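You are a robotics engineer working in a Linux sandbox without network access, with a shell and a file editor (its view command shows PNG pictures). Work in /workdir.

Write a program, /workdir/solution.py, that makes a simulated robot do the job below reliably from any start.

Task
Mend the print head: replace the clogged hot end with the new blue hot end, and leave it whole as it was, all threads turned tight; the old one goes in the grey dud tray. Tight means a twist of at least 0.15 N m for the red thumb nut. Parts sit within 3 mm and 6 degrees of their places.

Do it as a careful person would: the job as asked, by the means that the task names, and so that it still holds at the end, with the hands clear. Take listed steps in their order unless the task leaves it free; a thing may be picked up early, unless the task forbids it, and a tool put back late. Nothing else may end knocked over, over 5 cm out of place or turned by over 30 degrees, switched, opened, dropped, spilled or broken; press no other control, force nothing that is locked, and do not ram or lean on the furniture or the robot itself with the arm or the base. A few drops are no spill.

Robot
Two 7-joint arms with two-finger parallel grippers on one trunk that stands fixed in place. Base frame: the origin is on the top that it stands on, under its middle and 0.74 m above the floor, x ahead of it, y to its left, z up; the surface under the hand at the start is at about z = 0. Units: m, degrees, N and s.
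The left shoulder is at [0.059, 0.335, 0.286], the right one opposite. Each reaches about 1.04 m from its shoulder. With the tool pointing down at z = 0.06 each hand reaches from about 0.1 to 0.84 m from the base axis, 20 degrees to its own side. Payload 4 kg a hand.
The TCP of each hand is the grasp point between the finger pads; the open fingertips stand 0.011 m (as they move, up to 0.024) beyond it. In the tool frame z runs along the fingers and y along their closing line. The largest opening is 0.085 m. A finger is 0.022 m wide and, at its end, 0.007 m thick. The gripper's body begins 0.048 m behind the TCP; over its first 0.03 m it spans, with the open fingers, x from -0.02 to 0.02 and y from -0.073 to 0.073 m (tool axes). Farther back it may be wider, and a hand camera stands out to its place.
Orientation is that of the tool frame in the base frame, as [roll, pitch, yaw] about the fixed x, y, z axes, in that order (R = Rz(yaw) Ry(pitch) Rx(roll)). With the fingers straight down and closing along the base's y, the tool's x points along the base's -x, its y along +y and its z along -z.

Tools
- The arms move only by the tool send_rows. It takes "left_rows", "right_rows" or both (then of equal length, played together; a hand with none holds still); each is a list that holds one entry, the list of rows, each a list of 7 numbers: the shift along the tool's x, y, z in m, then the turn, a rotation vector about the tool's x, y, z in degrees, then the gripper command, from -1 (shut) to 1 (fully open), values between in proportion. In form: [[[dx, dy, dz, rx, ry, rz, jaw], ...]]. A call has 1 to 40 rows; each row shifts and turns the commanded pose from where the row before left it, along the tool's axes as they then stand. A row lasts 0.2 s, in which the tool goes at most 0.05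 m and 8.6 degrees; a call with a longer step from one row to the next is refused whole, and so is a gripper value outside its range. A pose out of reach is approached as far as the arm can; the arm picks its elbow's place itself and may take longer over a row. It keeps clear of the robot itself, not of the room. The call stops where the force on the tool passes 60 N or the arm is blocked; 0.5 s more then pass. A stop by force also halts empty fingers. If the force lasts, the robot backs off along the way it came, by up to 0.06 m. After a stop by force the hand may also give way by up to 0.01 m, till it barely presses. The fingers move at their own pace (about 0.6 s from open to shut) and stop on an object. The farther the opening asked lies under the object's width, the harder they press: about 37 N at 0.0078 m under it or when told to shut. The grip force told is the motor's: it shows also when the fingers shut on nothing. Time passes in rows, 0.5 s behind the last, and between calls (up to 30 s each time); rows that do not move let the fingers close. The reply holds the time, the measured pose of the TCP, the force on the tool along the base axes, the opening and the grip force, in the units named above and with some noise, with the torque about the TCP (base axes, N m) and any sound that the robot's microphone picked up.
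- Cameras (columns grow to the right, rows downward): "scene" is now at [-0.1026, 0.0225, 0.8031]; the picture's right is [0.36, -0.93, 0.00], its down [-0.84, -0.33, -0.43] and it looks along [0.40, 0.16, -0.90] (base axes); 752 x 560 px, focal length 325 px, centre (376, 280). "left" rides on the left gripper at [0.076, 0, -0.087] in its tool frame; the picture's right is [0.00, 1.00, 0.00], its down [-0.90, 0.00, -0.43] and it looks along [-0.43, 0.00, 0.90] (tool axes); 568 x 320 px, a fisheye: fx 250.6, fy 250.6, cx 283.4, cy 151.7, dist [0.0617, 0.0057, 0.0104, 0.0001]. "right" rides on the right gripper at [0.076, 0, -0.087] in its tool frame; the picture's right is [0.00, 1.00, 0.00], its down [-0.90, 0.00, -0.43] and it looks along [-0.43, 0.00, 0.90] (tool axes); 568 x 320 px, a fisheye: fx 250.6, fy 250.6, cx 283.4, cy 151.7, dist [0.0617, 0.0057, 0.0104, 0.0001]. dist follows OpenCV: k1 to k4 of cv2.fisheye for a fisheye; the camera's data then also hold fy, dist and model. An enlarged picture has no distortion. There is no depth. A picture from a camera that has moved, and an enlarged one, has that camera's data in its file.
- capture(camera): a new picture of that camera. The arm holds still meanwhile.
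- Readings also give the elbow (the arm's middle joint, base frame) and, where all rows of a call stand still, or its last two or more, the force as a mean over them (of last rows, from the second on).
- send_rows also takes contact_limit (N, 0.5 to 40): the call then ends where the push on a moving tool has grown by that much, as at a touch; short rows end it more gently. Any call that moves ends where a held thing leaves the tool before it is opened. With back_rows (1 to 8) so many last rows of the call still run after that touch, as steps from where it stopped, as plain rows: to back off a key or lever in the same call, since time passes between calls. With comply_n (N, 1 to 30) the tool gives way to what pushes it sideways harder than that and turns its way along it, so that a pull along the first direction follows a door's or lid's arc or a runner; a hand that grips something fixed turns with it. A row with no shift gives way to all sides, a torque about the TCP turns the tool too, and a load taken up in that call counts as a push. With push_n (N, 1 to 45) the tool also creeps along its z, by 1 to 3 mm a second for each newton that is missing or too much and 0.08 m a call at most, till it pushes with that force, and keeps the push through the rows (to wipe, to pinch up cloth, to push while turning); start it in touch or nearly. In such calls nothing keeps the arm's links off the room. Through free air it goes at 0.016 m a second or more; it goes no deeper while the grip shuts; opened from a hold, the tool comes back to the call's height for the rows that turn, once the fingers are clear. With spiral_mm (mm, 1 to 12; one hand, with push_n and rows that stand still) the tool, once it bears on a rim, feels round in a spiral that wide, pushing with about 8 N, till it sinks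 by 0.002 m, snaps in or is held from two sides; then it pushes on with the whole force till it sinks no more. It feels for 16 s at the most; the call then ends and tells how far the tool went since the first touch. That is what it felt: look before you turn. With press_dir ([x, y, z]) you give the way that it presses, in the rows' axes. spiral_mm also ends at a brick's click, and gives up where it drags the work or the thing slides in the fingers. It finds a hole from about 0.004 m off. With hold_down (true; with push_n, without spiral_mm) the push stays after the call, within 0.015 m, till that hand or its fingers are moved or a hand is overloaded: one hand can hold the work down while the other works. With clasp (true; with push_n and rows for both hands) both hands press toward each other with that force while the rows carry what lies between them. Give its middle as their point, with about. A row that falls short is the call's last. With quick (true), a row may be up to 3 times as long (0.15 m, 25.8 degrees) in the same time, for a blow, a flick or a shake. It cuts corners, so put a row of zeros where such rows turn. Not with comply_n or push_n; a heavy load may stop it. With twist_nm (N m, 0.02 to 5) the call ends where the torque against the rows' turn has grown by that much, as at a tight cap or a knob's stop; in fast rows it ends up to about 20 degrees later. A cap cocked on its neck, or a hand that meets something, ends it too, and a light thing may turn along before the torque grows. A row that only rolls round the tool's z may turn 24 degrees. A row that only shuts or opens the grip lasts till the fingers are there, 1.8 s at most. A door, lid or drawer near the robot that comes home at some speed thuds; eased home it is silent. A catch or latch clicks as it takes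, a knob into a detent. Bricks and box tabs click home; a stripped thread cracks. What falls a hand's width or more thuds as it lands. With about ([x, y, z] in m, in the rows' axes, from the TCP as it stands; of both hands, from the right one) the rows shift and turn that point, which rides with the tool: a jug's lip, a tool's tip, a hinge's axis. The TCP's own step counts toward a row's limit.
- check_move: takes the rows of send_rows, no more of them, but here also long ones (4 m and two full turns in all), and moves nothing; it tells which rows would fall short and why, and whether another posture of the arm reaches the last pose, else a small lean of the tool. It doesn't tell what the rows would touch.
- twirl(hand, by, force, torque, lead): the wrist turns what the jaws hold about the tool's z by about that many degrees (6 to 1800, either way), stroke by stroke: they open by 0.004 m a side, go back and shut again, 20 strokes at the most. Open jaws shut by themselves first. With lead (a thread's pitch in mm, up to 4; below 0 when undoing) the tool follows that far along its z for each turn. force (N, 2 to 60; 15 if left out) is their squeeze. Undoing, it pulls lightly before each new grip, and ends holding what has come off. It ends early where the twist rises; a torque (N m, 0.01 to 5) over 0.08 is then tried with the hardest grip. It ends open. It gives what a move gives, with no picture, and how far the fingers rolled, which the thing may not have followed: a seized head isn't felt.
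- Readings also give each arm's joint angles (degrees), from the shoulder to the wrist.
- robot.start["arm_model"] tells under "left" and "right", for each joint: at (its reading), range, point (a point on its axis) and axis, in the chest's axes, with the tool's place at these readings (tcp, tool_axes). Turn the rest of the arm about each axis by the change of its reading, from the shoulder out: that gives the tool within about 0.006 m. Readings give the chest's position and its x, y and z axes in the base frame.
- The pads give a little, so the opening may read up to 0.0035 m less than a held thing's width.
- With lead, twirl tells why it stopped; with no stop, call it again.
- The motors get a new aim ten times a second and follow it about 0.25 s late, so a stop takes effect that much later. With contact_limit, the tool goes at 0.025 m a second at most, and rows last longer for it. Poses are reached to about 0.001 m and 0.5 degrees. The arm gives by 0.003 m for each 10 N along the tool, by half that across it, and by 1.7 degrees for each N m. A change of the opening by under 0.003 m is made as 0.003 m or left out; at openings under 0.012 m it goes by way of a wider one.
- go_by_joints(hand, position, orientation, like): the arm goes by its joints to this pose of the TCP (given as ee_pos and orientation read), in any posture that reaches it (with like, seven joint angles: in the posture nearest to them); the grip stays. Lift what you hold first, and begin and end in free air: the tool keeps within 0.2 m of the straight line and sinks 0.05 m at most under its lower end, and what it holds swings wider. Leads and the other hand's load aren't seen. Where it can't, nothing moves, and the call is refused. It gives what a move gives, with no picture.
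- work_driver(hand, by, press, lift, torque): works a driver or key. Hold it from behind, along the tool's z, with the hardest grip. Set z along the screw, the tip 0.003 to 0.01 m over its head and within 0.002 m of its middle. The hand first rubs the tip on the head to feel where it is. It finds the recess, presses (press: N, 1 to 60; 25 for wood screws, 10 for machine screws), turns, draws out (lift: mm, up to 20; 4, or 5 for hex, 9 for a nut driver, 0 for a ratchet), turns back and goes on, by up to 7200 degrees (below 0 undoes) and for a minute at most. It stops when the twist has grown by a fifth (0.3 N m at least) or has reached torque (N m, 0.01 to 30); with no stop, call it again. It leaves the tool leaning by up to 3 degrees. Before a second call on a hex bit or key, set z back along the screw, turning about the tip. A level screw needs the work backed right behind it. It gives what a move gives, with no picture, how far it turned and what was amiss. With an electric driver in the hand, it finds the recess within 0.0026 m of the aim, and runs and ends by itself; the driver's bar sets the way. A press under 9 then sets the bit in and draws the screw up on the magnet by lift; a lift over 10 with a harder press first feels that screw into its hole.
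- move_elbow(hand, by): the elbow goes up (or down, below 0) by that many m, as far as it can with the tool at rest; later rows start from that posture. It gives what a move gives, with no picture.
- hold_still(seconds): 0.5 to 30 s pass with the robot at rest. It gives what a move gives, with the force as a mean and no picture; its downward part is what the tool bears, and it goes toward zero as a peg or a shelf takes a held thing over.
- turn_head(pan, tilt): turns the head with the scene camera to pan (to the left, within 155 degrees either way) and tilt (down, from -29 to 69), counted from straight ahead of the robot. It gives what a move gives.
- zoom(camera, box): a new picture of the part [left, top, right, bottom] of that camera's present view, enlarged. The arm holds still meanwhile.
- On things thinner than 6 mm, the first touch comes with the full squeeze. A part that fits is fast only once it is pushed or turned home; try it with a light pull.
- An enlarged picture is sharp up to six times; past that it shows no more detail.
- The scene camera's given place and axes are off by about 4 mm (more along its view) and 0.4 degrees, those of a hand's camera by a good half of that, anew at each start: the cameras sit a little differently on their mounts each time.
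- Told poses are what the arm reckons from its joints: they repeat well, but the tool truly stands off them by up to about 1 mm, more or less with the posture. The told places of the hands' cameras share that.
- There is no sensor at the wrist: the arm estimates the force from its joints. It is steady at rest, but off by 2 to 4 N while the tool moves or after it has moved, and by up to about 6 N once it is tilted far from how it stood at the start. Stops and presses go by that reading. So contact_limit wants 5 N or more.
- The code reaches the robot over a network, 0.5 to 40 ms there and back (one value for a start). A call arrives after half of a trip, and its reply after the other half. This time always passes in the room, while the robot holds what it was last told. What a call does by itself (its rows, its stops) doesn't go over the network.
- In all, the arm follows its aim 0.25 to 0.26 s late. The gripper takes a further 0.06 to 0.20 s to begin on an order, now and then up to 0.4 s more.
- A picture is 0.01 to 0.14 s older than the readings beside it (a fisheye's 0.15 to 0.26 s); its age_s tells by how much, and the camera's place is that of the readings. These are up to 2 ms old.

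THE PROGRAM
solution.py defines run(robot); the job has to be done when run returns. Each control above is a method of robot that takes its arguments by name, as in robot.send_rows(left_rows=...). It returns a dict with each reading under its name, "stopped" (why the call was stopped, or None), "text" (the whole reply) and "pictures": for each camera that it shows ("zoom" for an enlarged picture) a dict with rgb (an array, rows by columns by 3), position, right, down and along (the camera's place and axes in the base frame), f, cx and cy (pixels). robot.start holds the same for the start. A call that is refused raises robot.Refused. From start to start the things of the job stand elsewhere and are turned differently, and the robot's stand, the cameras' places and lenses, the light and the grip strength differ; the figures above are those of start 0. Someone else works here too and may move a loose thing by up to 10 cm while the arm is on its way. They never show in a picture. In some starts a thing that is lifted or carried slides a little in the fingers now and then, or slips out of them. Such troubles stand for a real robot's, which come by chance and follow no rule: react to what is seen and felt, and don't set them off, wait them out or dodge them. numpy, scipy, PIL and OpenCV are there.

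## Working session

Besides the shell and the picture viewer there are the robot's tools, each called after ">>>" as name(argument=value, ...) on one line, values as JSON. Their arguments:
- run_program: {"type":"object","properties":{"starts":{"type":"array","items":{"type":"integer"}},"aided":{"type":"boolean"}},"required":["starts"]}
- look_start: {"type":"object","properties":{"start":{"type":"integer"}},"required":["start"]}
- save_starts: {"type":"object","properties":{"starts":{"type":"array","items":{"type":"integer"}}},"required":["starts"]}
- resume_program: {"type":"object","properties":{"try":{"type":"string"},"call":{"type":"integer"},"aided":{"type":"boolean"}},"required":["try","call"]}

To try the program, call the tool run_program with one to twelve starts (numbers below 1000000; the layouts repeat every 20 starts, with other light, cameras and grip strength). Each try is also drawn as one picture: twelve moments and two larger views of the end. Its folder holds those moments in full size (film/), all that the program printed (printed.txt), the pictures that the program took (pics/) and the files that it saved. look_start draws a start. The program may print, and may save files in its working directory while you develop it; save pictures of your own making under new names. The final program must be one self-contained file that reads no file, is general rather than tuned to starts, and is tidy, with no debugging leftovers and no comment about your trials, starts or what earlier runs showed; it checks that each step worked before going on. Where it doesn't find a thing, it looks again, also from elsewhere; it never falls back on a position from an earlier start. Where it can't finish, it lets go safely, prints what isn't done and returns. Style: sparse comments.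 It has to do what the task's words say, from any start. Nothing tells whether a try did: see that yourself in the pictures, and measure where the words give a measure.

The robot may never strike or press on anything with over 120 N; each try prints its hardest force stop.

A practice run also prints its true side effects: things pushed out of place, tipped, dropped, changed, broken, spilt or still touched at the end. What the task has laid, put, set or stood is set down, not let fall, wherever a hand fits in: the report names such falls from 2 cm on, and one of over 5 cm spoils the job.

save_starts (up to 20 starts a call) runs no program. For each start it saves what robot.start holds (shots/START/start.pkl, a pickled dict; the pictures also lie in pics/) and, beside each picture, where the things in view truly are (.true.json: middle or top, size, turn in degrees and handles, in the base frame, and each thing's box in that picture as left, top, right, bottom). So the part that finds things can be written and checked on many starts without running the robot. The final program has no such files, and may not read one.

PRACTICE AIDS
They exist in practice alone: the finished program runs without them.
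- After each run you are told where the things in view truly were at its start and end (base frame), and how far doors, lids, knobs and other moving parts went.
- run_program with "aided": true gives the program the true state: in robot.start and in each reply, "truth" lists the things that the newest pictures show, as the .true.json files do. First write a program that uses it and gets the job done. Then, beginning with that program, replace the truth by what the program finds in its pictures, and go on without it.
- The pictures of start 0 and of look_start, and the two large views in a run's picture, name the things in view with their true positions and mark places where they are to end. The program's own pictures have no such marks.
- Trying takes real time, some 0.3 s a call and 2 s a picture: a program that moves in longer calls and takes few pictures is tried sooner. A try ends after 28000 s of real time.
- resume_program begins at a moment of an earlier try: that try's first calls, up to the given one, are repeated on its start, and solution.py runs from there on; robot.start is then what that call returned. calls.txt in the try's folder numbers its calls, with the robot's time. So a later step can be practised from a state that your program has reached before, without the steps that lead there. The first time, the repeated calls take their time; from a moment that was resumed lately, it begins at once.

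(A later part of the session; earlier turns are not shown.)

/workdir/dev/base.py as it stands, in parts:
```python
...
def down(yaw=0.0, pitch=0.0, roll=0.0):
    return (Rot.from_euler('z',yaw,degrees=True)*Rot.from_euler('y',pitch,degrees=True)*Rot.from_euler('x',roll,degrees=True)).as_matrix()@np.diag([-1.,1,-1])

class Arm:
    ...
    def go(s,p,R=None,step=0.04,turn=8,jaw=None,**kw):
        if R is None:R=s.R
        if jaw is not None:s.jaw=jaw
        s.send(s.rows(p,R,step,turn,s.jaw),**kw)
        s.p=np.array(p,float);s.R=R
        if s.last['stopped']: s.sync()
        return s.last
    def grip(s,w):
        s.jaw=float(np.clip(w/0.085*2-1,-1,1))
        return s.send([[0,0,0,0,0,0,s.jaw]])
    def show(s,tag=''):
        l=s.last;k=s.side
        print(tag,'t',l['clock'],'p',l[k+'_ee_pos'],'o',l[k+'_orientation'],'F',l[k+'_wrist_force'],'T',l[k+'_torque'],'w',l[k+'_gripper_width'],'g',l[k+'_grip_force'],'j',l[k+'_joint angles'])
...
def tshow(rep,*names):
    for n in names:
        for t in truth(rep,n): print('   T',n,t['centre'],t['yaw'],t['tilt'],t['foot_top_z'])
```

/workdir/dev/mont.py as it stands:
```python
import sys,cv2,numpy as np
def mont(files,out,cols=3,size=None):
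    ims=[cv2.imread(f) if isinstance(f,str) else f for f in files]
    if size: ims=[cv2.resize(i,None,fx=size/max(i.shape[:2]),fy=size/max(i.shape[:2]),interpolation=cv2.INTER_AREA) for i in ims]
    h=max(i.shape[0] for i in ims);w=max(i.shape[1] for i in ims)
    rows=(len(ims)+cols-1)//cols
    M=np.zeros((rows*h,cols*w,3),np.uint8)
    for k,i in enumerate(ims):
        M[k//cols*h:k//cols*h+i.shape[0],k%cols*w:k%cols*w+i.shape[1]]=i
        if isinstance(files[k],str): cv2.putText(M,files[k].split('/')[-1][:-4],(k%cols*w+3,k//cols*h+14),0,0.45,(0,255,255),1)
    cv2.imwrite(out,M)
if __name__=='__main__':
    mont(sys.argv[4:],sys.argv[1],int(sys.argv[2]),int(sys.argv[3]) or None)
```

View /tmp/m.png

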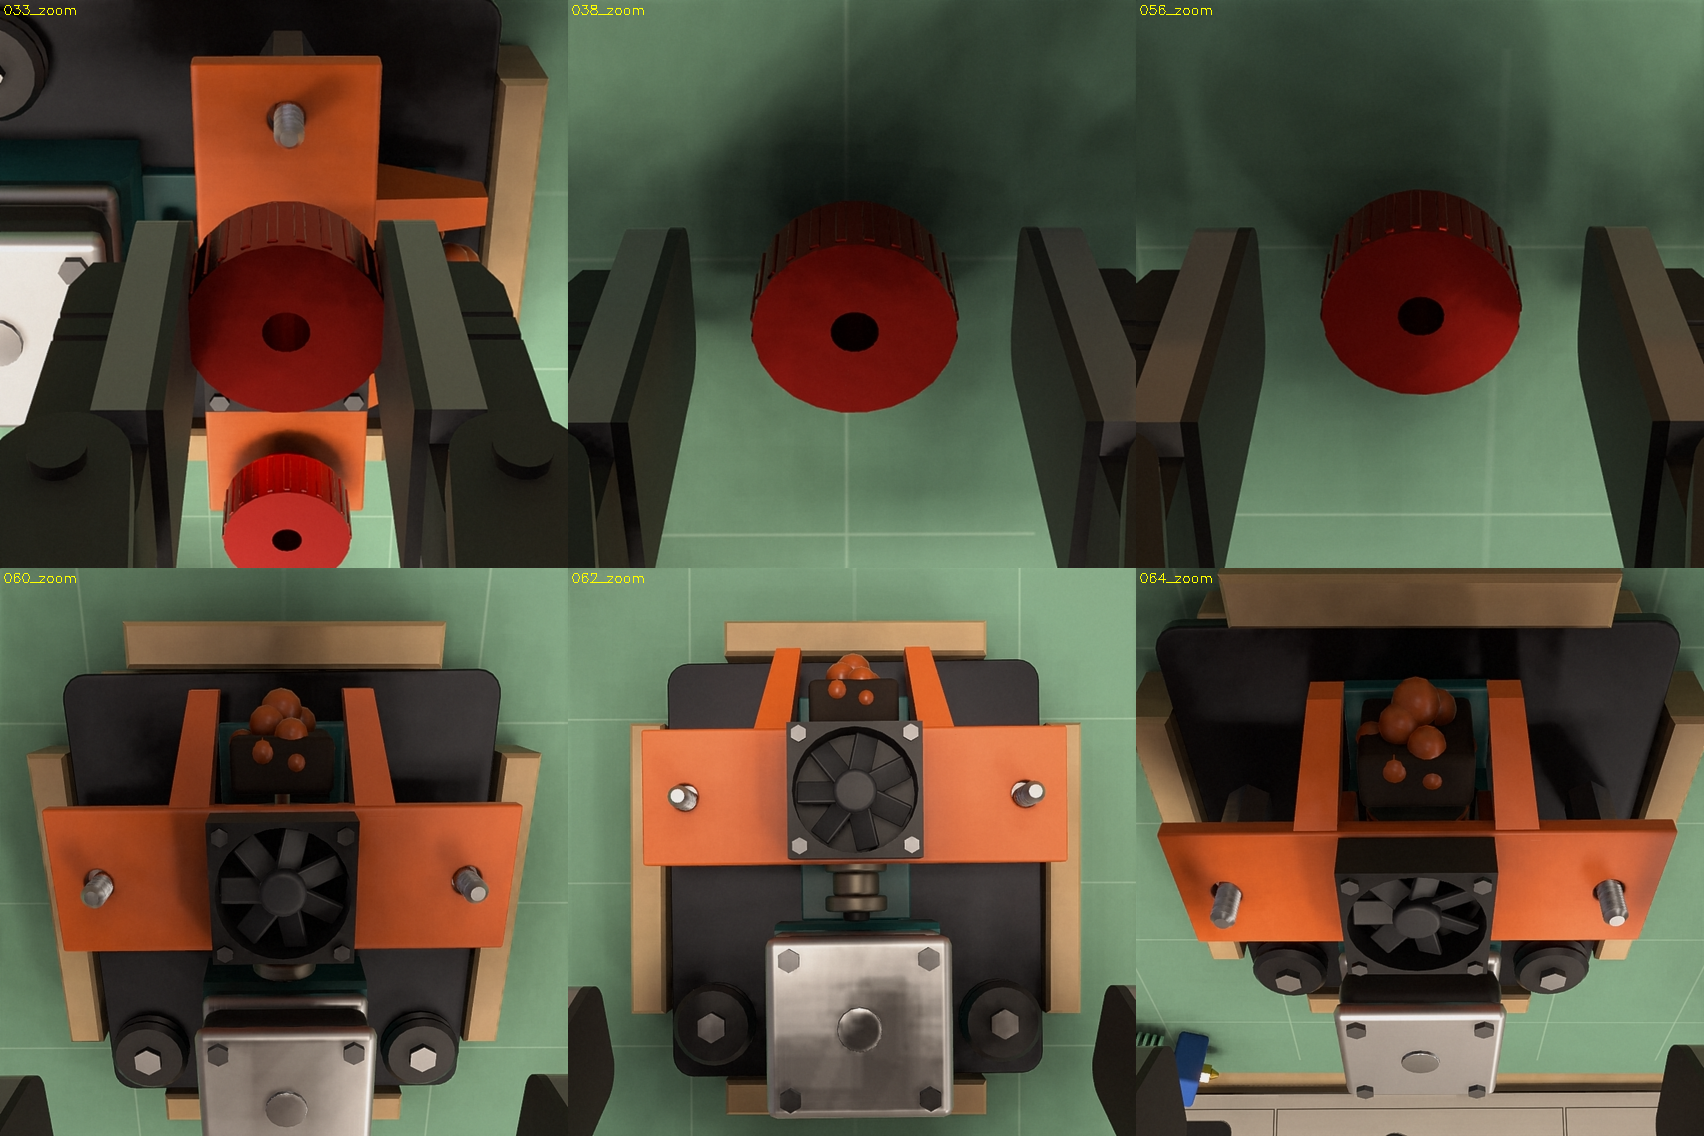

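```bash
cd /workdir; cat > dev/e5.py <<'E'
def run(robot):
    L=Arm(robot,'left');R=Arm(robot,'right')
    R.go([0.329,0.029,0.12],down(90),jaw=0.05)
    R.go([0.329,0.029,0.079],down(90),step=0.005,contact_limit=6);R.show('at')
    R.grip(0.0);R.show('grip')
    robot.zoom(camera='right',box=[180,90,390,320])
    R.go([0.329,0.029,0.13],down(90),step=0.005);R.show('up')
    r=robot.zoom(camera='right',box=[180,90,390,320]);tshow(r,'orange fan shroud')
    robot.zoom(camera='scene',box=[330,270,410,330])
    R.go([0.28,-0.2,0.13],down(90))
    R.go([0.28,-0.2,0.06],down(90))
    robot.zoom(camera='right',box=[180,90,390,320])
    R.go([0.28,-0.2,0.03],down(90),step=0.002,contact_limit=5);R.show('set')
    r=robot.capture(camera='right');tshow(r,'orange fan shroud')
    R.grip(0.05)
    r=robot.zoom(camera='right',box=[180,90,390,320]);tshow(r,'orange fan shroud')
    R.go([0.28,-0.2,0.13],down(90))
    R.grip(0.085)
    R.go([0.31,-0.2,0.10],down(0))
    r=robot.zoom(camera='right',box=[180,20,390,220]);tshow(r,'orange fan shroud')
    R.go([0.31,-0.2,0.13],down(0))
    R.go([0.36,0.03,0.11],down(0,0))
    robot.zoom(camera='right',box=[190,20,380,200])
    R.go([0.36,0.03,0.11],down(0,25))
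    robot.zoom(camera='right',box=[190,60,380,220])
    R.go([0.33,0.03,0.10],down(90,-25))
    robot.zoom(camera='right',box=[190,80,380,240])
    R.go([0.329,0.029,0.12],down(0),jaw=-0.1)
    R.go([0.329,0.029,0.057],down(0),step=0.005,contact_limit=6);R.show('at')
    R.grip(0.0);R.show('grip')
    robot.zoom(camera='right',box=[200,110,370,280])
    R.go([0.329,0.029,0.13],down(0),step=0.01);R.show('up')
    r=robot.zoom(camera='right',box=[200,110,370,280]);tshow(r,'clogged hot end')
    R.go([0.385,0.205,0.13],down(0))
    R.go([0.385,0.205,0.055],down(0))
    R.go([0.385,0.205,0.03],down(0),step=0.002,contact_limit=5);R.show('set')
    R.grip(0.04)
    R.go([0.385,0.205,0.13],down(0))
    r=robot.zoom(camera='right',box=[190,20,380,200]);tshow(r,'clogged hot end')
    R.grip(0.085)
    R.go([0.36,0.03,0.10],down(0,0))
    robot.zoom(camera='right',box=[190,20,380,200])
    R.go([0.36,0.03,0.10],down(0,25))
    robot.zoom(camera='right',box=[190,60,380,220])
    R.go([0.33,0.03,0.10],down(0,-25))
    robot.zoom(camera='right',box=[190,60,380,240])
    R.go([0.33,0.03,0.10],down(90,-25))
    robot.zoom(camera='right',box=[190,80,380,240])
    R.go([0.33,0.05,0.10],down(90,0))
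    robot.zoom(camera='right',box=[190,40,380,220])
E
cat dev/base.py dev/e5.py > solution.py
```

```text
(no output)
```

>>> resume_program(try="005_start0", call=52, aided=true)

```text
start 0: the program ran to its end; ended at 526 s after 48 calls; force stops 0; side effects: ph carriage was pushed out of place; picture: runs/006_start0/film.png
truly, at the start (base frame, m): new blue hot end middle [0.458, -0.082, 0.021], turned 158.0 degrees; orange fan shroud middle [0.319, 0.03, 0.054], turned -90.0 degrees; red thumb nut middle [0.33, 0.07, 0.065], turned -90.0 degrees; red thumb nut middle [0.33, -0.01, 0.065], turned -90.0 degrees; clogged hot end middle [0.326, 0.03, 0.041], turned -90.0 degrees; dud tray top [0.385, 0.205, 0.014], turned -90.0 degrees; print head carriage middle [0.346, 0.03, 0.044], turned -90.0 degrees; print head leaflet middle [0.611, 0.032, 0.133], turned -89.0 degrees; grey dud tray middle [0.385, 0.205, 0.023], turned -90.0 degrees; print head board middle [0.35, 0.03, 0.015], turned -90.0 degrees
truly, at the end (base frame, m): new blue hot end middle [0.458, -0.082, 0.021], turned 158.0 degrees; orange fan shroud middle [0.268, -0.2, 0.023], turned -89.0 degrees; red thumb nut middle [0.251, -0.13, 0.019], turned -102.0 degrees; red thumb nut middle [0.251, -0.07, 0.019], turned 82.0 degrees; clogged hot end middle [0.376, 0.204, 0.042], turned -90.0 degrees; dud tray top [0.386, 0.204, 0.014], turned -90.0 degrees; print head board middle [0.35, 0.03, 0.015], turned -90.0 degrees; print head carriage middle [0.395, 0.204, 0.05], turned -90.0 degrees; grey dud tray middle [0.386, 0.204, 0.023], turned -90.0 degrees; print head leaflet middle [0.611, 0.032, 0.133], turned -89.0 degrees
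stopped stopped in row 9 (right hand): the force on the tool changed by as much as was asked; the commanded pose now lies on the row's line, as far along as the tool got
at t 477.5 p [0.3287, 0.0288, 0.0818] o [-180.0, 0.1, -89.9] F [0.9, 0.1, -0.5] T [-0.22, 0.25, 0.18] w 0.0448 g 0.1 j [16.8, 53.1, -62.1, 102.6, 54.6, 60.1, 169.8]
grip t 478.9 p [0.3288, 0.0289, 0.0821] o [-179.7, 0.1, -90.0] F [3.4, 0.6, -1.2] T [-0.3, 0.26, 0.16] w 0.03 g 37.0 j [16.9, 53.0, -62.0, 102.7, 54.7, 60.0, 169.6]
up t 481.4 p [0.328, 0.0285, 0.1302] o [-179.9, 0.1, -89.9] F [1.1, 0.6, -1.0] T [-0.03, 0.19, -0.1] w 0.03 g 36.9 j [14.0, 51.2, -69.4, 100.0, 52.2, 67.7, 171.1]
   T orange fan shroud [0.317, 0.029, 0.102] -89.0 0 [0.089, 0.115]
stopped stopped in row 6 (right hand): the force on the tool changed by as much as was asked; the commanded pose now lies on the row's line, as far along as the tool got
set t 485.8 p [0.279, -0.2005, 0.051] o [-180.0, 0.1, -89.9] F [1.5, -2.2, -0.1] T [0.26, 0.45, 0.22] w 0.03 g 36.2 j [-18.7, 60.9, -82.0, 139.5, 75.6, 63.2, 154.8]
   T orange fan shroud [0.268, -0.2, 0.023] -89.0 0 [0.01, 0.036]
   T orange fan shroud [0.268, -0.2, 0.023] -89.0 0 [0.01, 0.036]
   T orange fan shroud [0.268, -0.2, 0.023] -89.0 0 [0.01, 0.036]
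at t 505.8 p [0.3297, 0.0283, 0.0586] o [179.9, 0.1, 179.9] F [1.0, -0.7, -0.1] T [-0.04, 0.0, 0.15] w 0.0381 g 0.0 j [17.2, 55.8, -61.2, 103.6, 58.1, 58.6, 77.2]
grip t 506.7 p [0.3299, 0.0295, 0.059] o [179.8, 0.1, 179.9] F [1.9, 1.5, -0.5] T [0.12, 0.12, 0.06] w 0.03 g 36.6 j [17.3, 55.8, -61.2, 103.5, 58.2, 58.6, 77.3]
up t 508.8 p [0.3295, 0.0277, 0.1315] o [179.9, -0.1, 179.8] F [1.4, -2.4, -5.5] T [0.32, 0.3, -0.14] w 0.03 g 36.8 j [14.1, 50.2, -68.1, 99.7, 50.6, 66.9, 82.4]
   T clogged hot end [0.326, 0.027, 0.114] -90.0 1 [0.102, 0.125]
stopped stopped in row 3 (right hand): the force on the tool changed by as much as was asked; the commanded pose now lies on the row's line, as far along as the tool got
set t 512.5 p [0.3847, 0.2049, 0.0593] o [179.7, 0.4, 179.9] F [-0.2, -1.1, -1.7] T [0.03, 0.2, 0.06] w 0.03 g 36.5 j [37.0, 68.8, -58.9, 61.8, 56.0, 75.1, 91.6]
   T clogged hot end [0.376, 0.204, 0.042] -90.0 15 [0.023, 0.061]
```

```bash
cd /workdir; ls runs/006_start0/pics/*zoom.png; cat runs/006_start0/calls.txt | sed -n 53,100p | tr '\n' ';'; python3 dev/mont.py /tmp/m.png 3 0 $(ls runs/006_start0/pics/*_zoom.png | head -6);  python3 dev/mont.py /tmp/m2.png 3 0 $(ls runs/006_start0/pics/*_zoom.png | sed -n 7,12p)
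```

```text
runs/006_start0/pics/066_zoom.png
runs/006_start0/pics/071_zoom.png
runs/006_start0/pics/073_zoom.png
runs/006_start0/pics/074_zoom.png
runs/006_start0/pics/077_zoom.png
runs/006_start0/pics/081_zoom.png
runs/006_start0/pics/085_zoom.png
runs/006_start0/pics/088_zoom.png
runs/006_start0/pics/090_zoom.png
runs/006_start0/pics/092_zoom.png
runs/006_start0/pics/097_zoom.png
runs/006_start0/pics/099_zoom.png
runs/006_start0/pics/105_zoom.png
runs/006_start0/pics/108_zoom.png
runs/006_start0/pics/110_zoom.png
runs/006_start0/pics/112_zoom.png
runs/006_start0/pics/114_zoom.png
runs/006_start0/pics/116_zoom.png
53 474.9 s send_rows;54 477.5 s send_rows;55 478.9 s send_rows;56 478.9 s zoom;57 481.4 s send_rows;58 481.4 s zoom;59 481.4 s zoom;60 483.1 s send_rows;61 484.1 s send_rows;62 484.1 s zoom;63 485.8 s send_rows;64 485.8 s capture;65 486.9 s send_rows;66 486.9 s zoom;67 487.9 s send_rows;68 488.9 s send_rows;69 491.9 s send_rows;70 491.9 s zoom;71 492.6 s send_rows;72 495.0 s send_rows;73 495.0 s zoom;74 496.5 s send_rows;75 496.5 s zoom;76 499.6 s send_rows;77 499.6 s zoom;78 502.7 s send_rows;79 505.8 s send_rows;80 506.7 s send_rows;81 506.7 s zoom;82 508.8 s send_rows;83 508.8 s zoom;84 510.5 s send_rows;85 511.4 s send_rows;86 512.5 s send_rows;87 513.4 s send_rows;88 515.1 s send_rows;89 515.1 s zoom;90 516.4 s send_rows;91 518.0 s send_rows;92 518.0 s zoom;93 519.6 s send_rows;94 519.6 s zoom;95 521.5 s send_rows;96 521.5 s zoom;97 524.8 s send_rows;98 524.8 s zoom;99 526.1 s send_rows;100 526.1 s zoom;
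```

View /tmp/m.png

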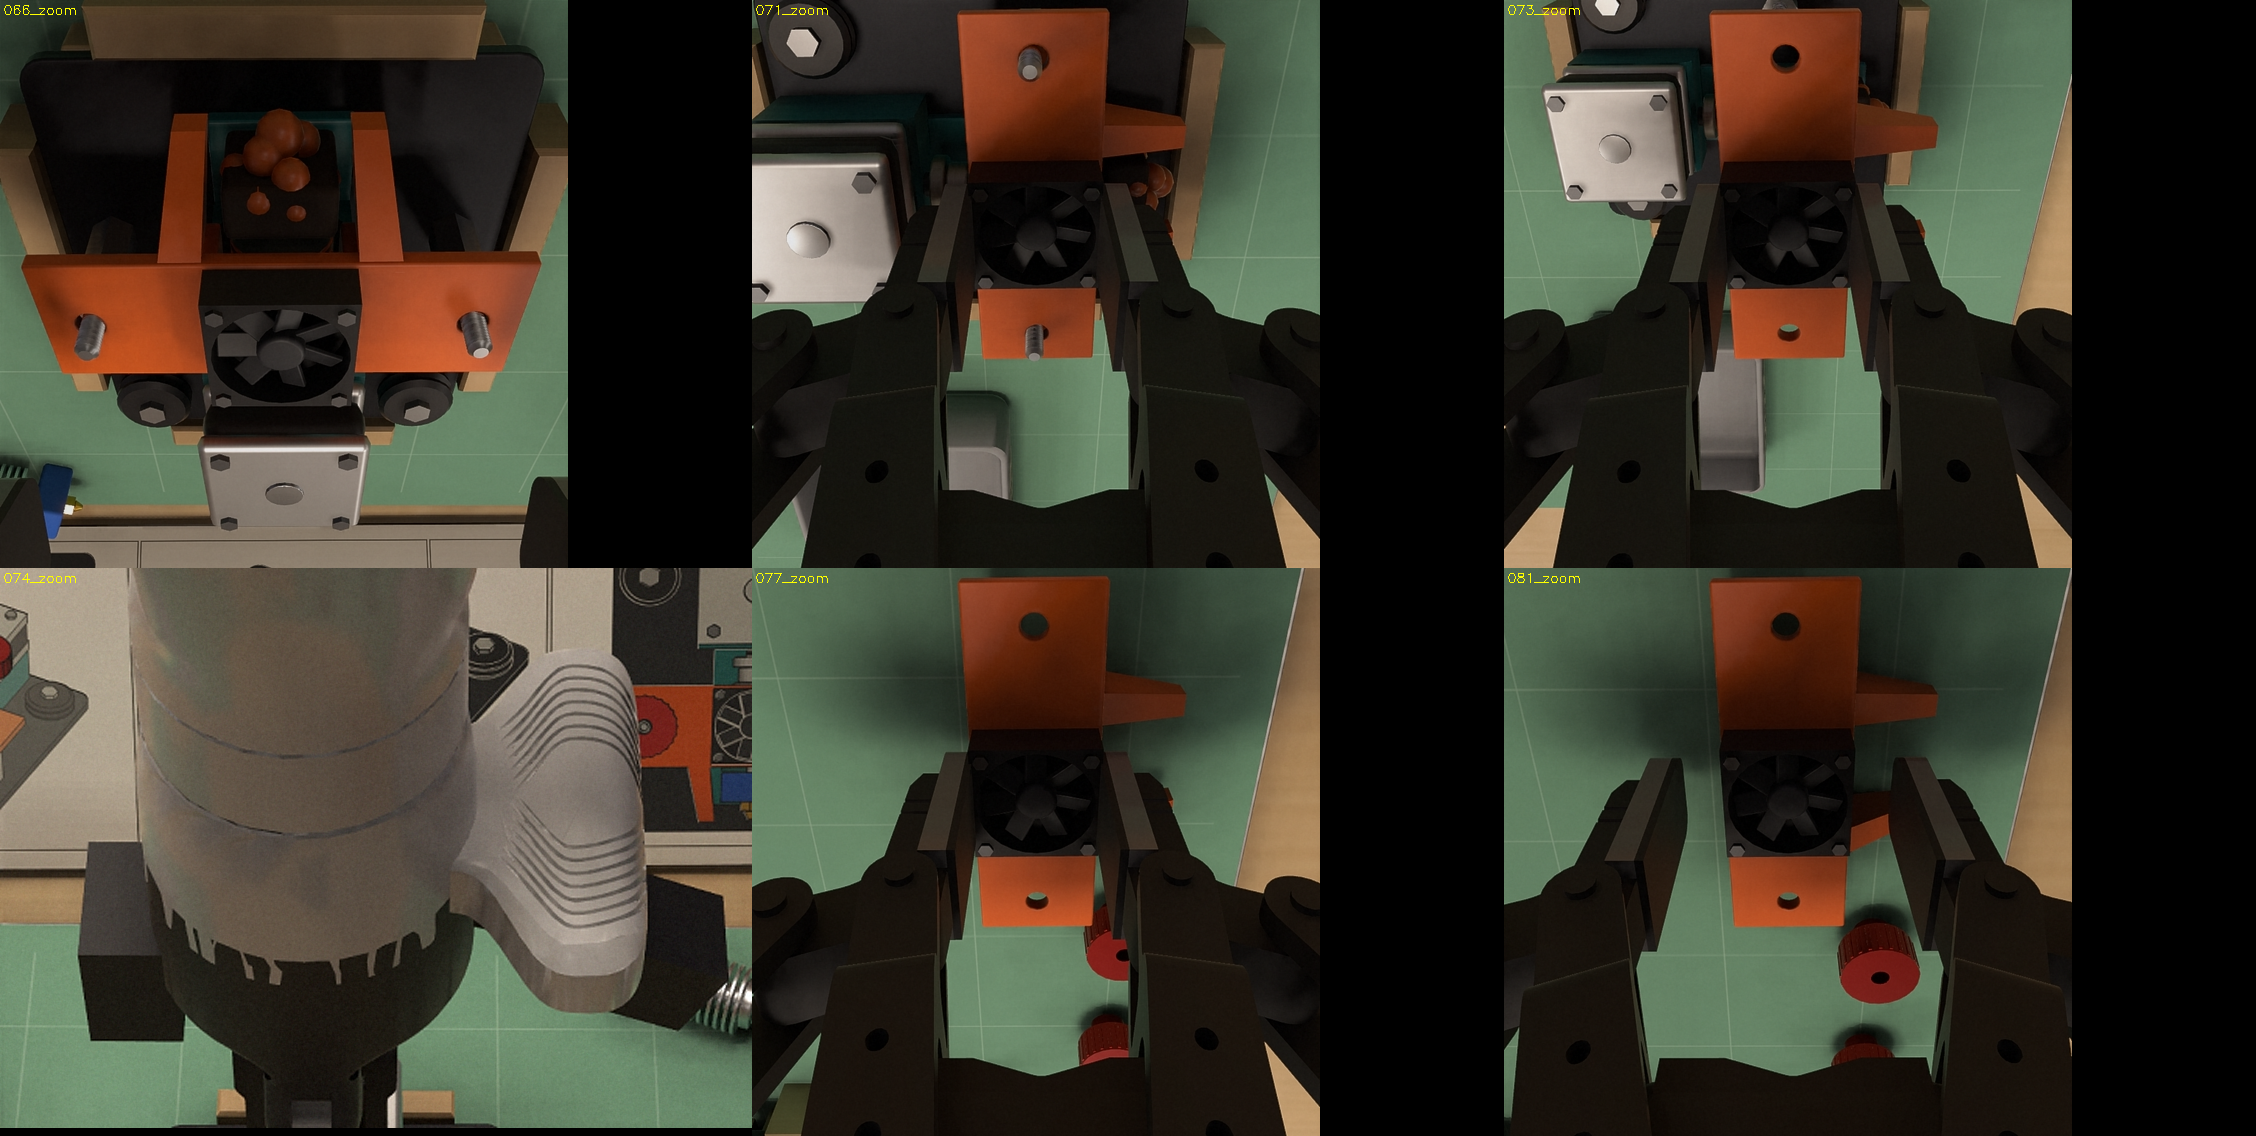

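View /tmp/m2.png

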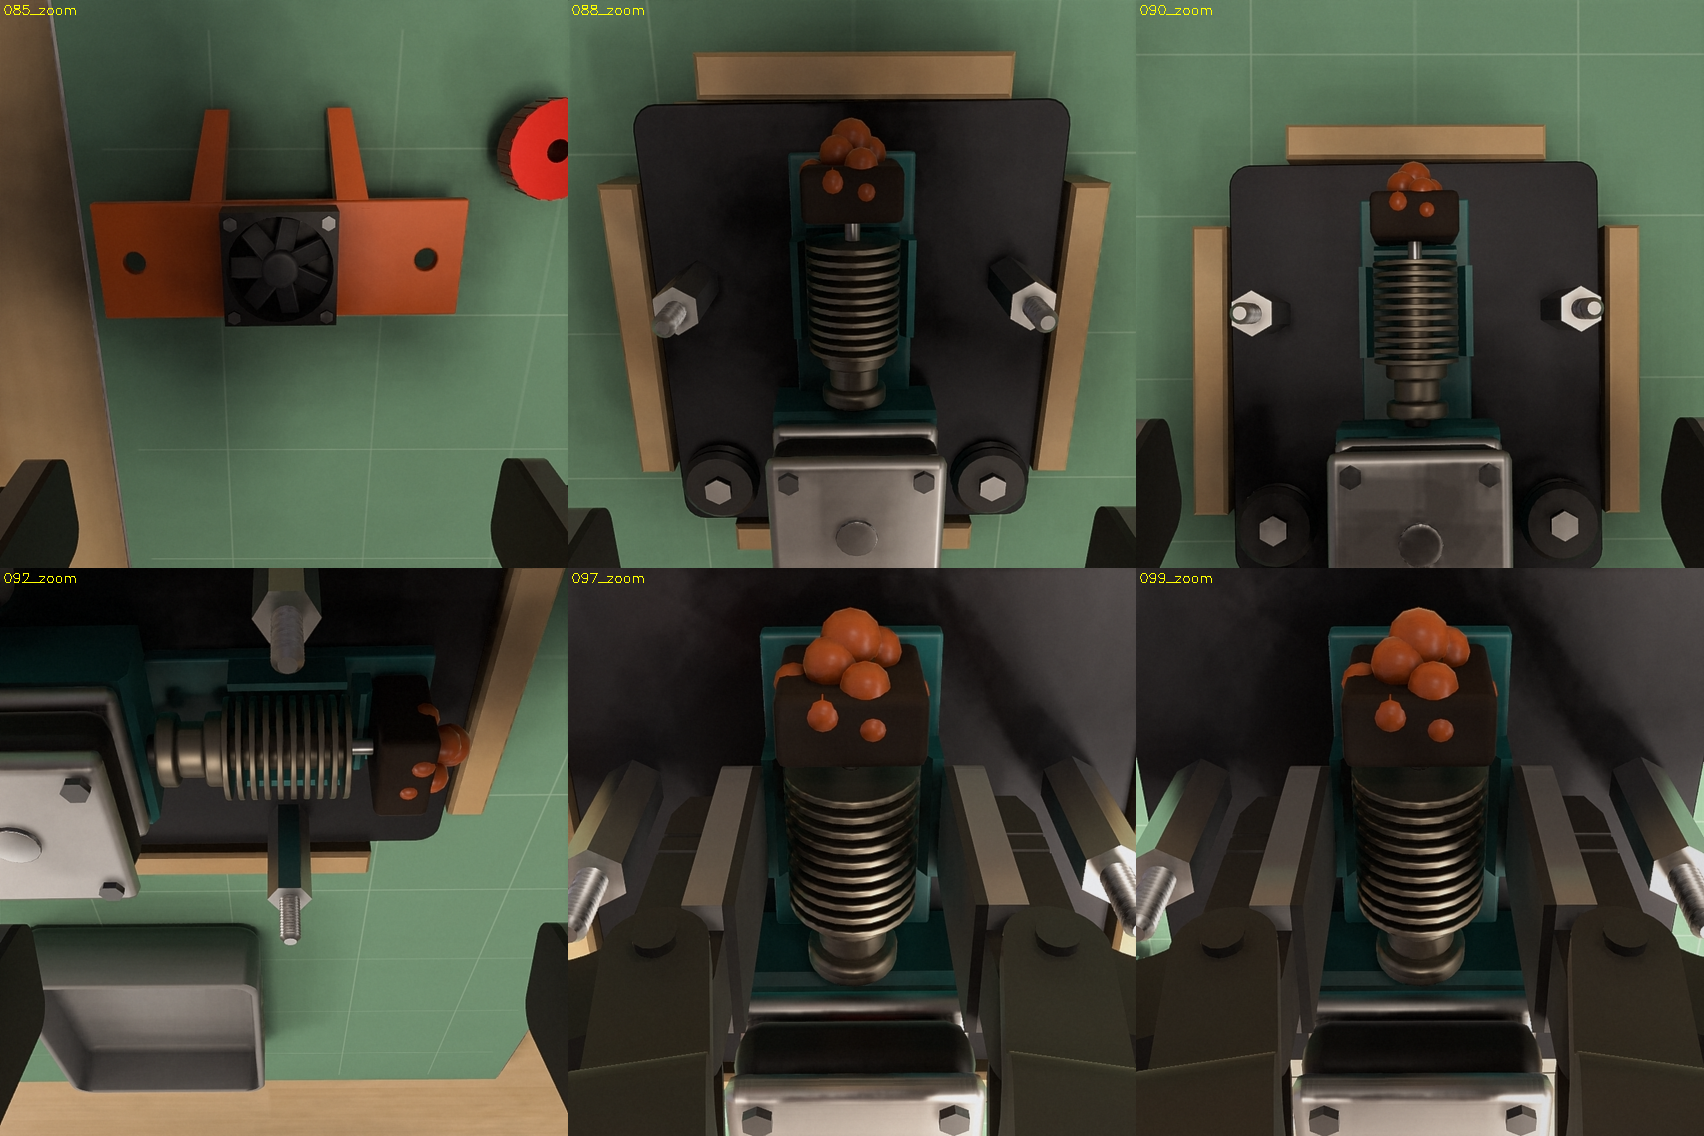

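```bash
cd /workdir; cat > dev/e6.py <<'E'
def run(robot):
    L=Arm(robot,'left');R=Arm(robot,'right')
    R.go([0.316,0.03,0.12],down(0),jaw=-0.1)
    R.go([0.316,0.03,0.064],down(0),step=0.005,contact_limit=6);R.show('at')
    R.grip(0.0);R.show('grip')
    robot.zoom(camera='right',box=[200,110,370,280])
    R.go([0.316,0.03,0.13],down(0),step=0.01);R.show('up')
    r=robot.zoom(camera='right',box=[200,110,370,280]);tshow(r,'clogged hot end','print head carriage')
    R.go([0.375,0.205,0.13],down(0))
    R.go([0.375,0.205,0.055],down(0))
    R.go([0.375,0.205,0.03],down(0),step=0.002,contact_limit=5);R.show('set')
    R.grip(0.04)
    R.go([0.385,0.205,0.11],down(0))
    r=robot.zoom(camera='right',box=[190,20,380,200]);tshow(r,'clogged hot end')
    R.grip(0.085)
    R.go([0.36,0.03,0.10],down(0,0))
    robot.zoom(camera='right',box=[220,50,350,180])
    R.go([0.36,0.03,0.10],down(0,25))
    robot.zoom(camera='right',box=[220,60,350,190])
    R.go([0.33,0.03,0.10],down(0,-25))
    robot.zoom(camera='right',box=[220,60,350,190])
    R.go([0.33,0.03,0.10],down(90,-25))
    robot.zoom(camera='right',box=[220,80,350,210])
    R.go([0.33,0.06,0.10],down(90,0))
    robot.zoom(camera='right',box=[220,40,350,170])
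    R.go([0.33,0.08,0.10],down(90,0))
    robot.zoom(camera='right',box=[190,0,380,190])
    R.go([0.44,-0.06,0.08],down(90,0))
    robot.zoom(camera='right',box=[190,30,330,170])
    R.go([0.458,-0.082,0.06],down(0,0))
    robot.zoom(camera='right',box=[215,80,355,220])
E
cat dev/base.py dev/e6.py > solution.py
```

```text
(no output)
```

>>> resume_program(try="006_start0", call=77, aided=true)

```text
start 0: the program ran to its end; ended at 535 s after 29 calls; force stops 0; side effects: none; picture: runs/007_start0/film.png
truly, at the start (base frame, m): new blue hot end middle [0.458, -0.082, 0.021], turned 158.0 degrees; orange fan shroud middle [0.319, 0.03, 0.054], turned -90.0 degrees; red thumb nut middle [0.33, 0.07, 0.065], turned -90.0 degrees; red thumb nut middle [0.33, -0.01, 0.065], turned -90.0 degrees; clogged hot end middle [0.326, 0.03, 0.041], turned -90.0 degrees; dud tray top [0.385, 0.205, 0.014], turned -90.0 degrees; print head carriage middle [0.346, 0.03, 0.044], turned -90.0 degrees; print head leaflet middle [0.611, 0.032, 0.133], turned -89.0 degrees; grey dud tray middle [0.385, 0.205, 0.023], turned -90.0 degrees; print head board middle [0.35, 0.03, 0.015], turned -90.0 degrees
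truly, at the end (base frame, m): new blue hot end middle [0.458, -0.082, 0.021], turned 158.0 degrees; orange fan shroud middle [0.268, -0.2, 0.023], turned -89.0 degrees; red thumb nut middle [0.251, -0.13, 0.019], turned -102.0 degrees; red thumb nut middle [0.251, -0.07, 0.019], turned 82.0 degrees; clogged hot end middle [0.386, 0.205, 0.025], turned -90.0 degrees; dud tray top [0.385, 0.205, 0.014], turned -90.0 degrees; print head carriage middle [0.346, 0.03, 0.044], turned -89.0 degrees; print head board middle [0.35, 0.03, 0.015], turned -90.0 degrees; print head leaflet middle [0.611, 0.032, 0.133], turned -89.0 degrees; grey dud tray middle [0.385, 0.205, 0.023], turned -90.0 degrees
at t 505.5 p [0.3165, 0.0301, 0.0631] o [-179.8, 0.3, -179.8] F [1.4, -1.2, -0.3] T [-0.01, 0.22, 0.14] w 0.0381 g 0.0 j [18.4, 55.1, -61.8, 104.5, 58.0, 59.0, 75.4]
grip t 506.4 p [0.3163, 0.0297, 0.0629] o [-179.8, 0.3, -179.8] F [1.0, -1.0, -1.0] T [-0.03, 0.23, 0.03] w 0.0219 g 36.6 j [18.4, 55.1, -61.8, 104.6, 58.0, 58.9, 75.4]
up t 509.0 p [0.3163, 0.0307, 0.1277] o [-179.8, 0.3, -179.8] F [1.2, -2.2, -0.5] T [0.45, -0.03, 0.27] w 0.0219 g 36.7 j [15.8, 50.1, -67.9, 100.9, 51.3, 66.4, 80.1]
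   T clogged hot end [0.326, 0.031, 0.106] -89.0 1 [0.095, 0.117]
   T print head carriage [0.346, 0.03, 0.044] -89.0 0 [0.022, 0.066]
stopped stopped in row 5 (right hand): the force on the tool changed by as much as was asked; the commanded pose now lies on the row's line, as far along as the tool got
set t 514.0 p [0.3758, 0.2054, 0.0469] o [-179.8, 0.3, -179.8] F [2.3, -1.2, 0.9] T [0.12, 0.4, 0.06] w 0.0219 g 37.4 j [37.9, 69.2, -57.5, 62.7, 55.6, 73.7, 90.9]
   T clogged hot end [0.386, 0.205, 0.025] -90.0 0 [0.014, 0.036]
```

```bash
cd /workdir; ls runs/007_start0/pics/*zoom.png;  python3 dev/mont.py /tmp/m.png 3 0 $(ls runs/007_start0/pics/*_zoom.png | tail -11 | head -6);  python3 dev/mont.py /tmp/m2.png 3 0 $(ls runs/007_start0/pics/*_zoom.png | tail -5)
```

```text
runs/007_start0/pics/094_zoom.png
runs/007_start0/pics/098_zoom.png
runs/007_start0/pics/100_zoom.png
runs/007_start0/pics/106_zoom.png
runs/007_start0/pics/109_zoom.png
runs/007_start0/pics/111_zoom.png
runs/007_start0/pics/113_zoom.png
runs/007_start0/pics/116_zoom.png
runs/007_start0/pics/118_zoom.png
runs/007_start0/pics/120_zoom.png
runs/007_start0/pics/122_zoom.png
runs/007_start0/pics/124_zoom.png
```

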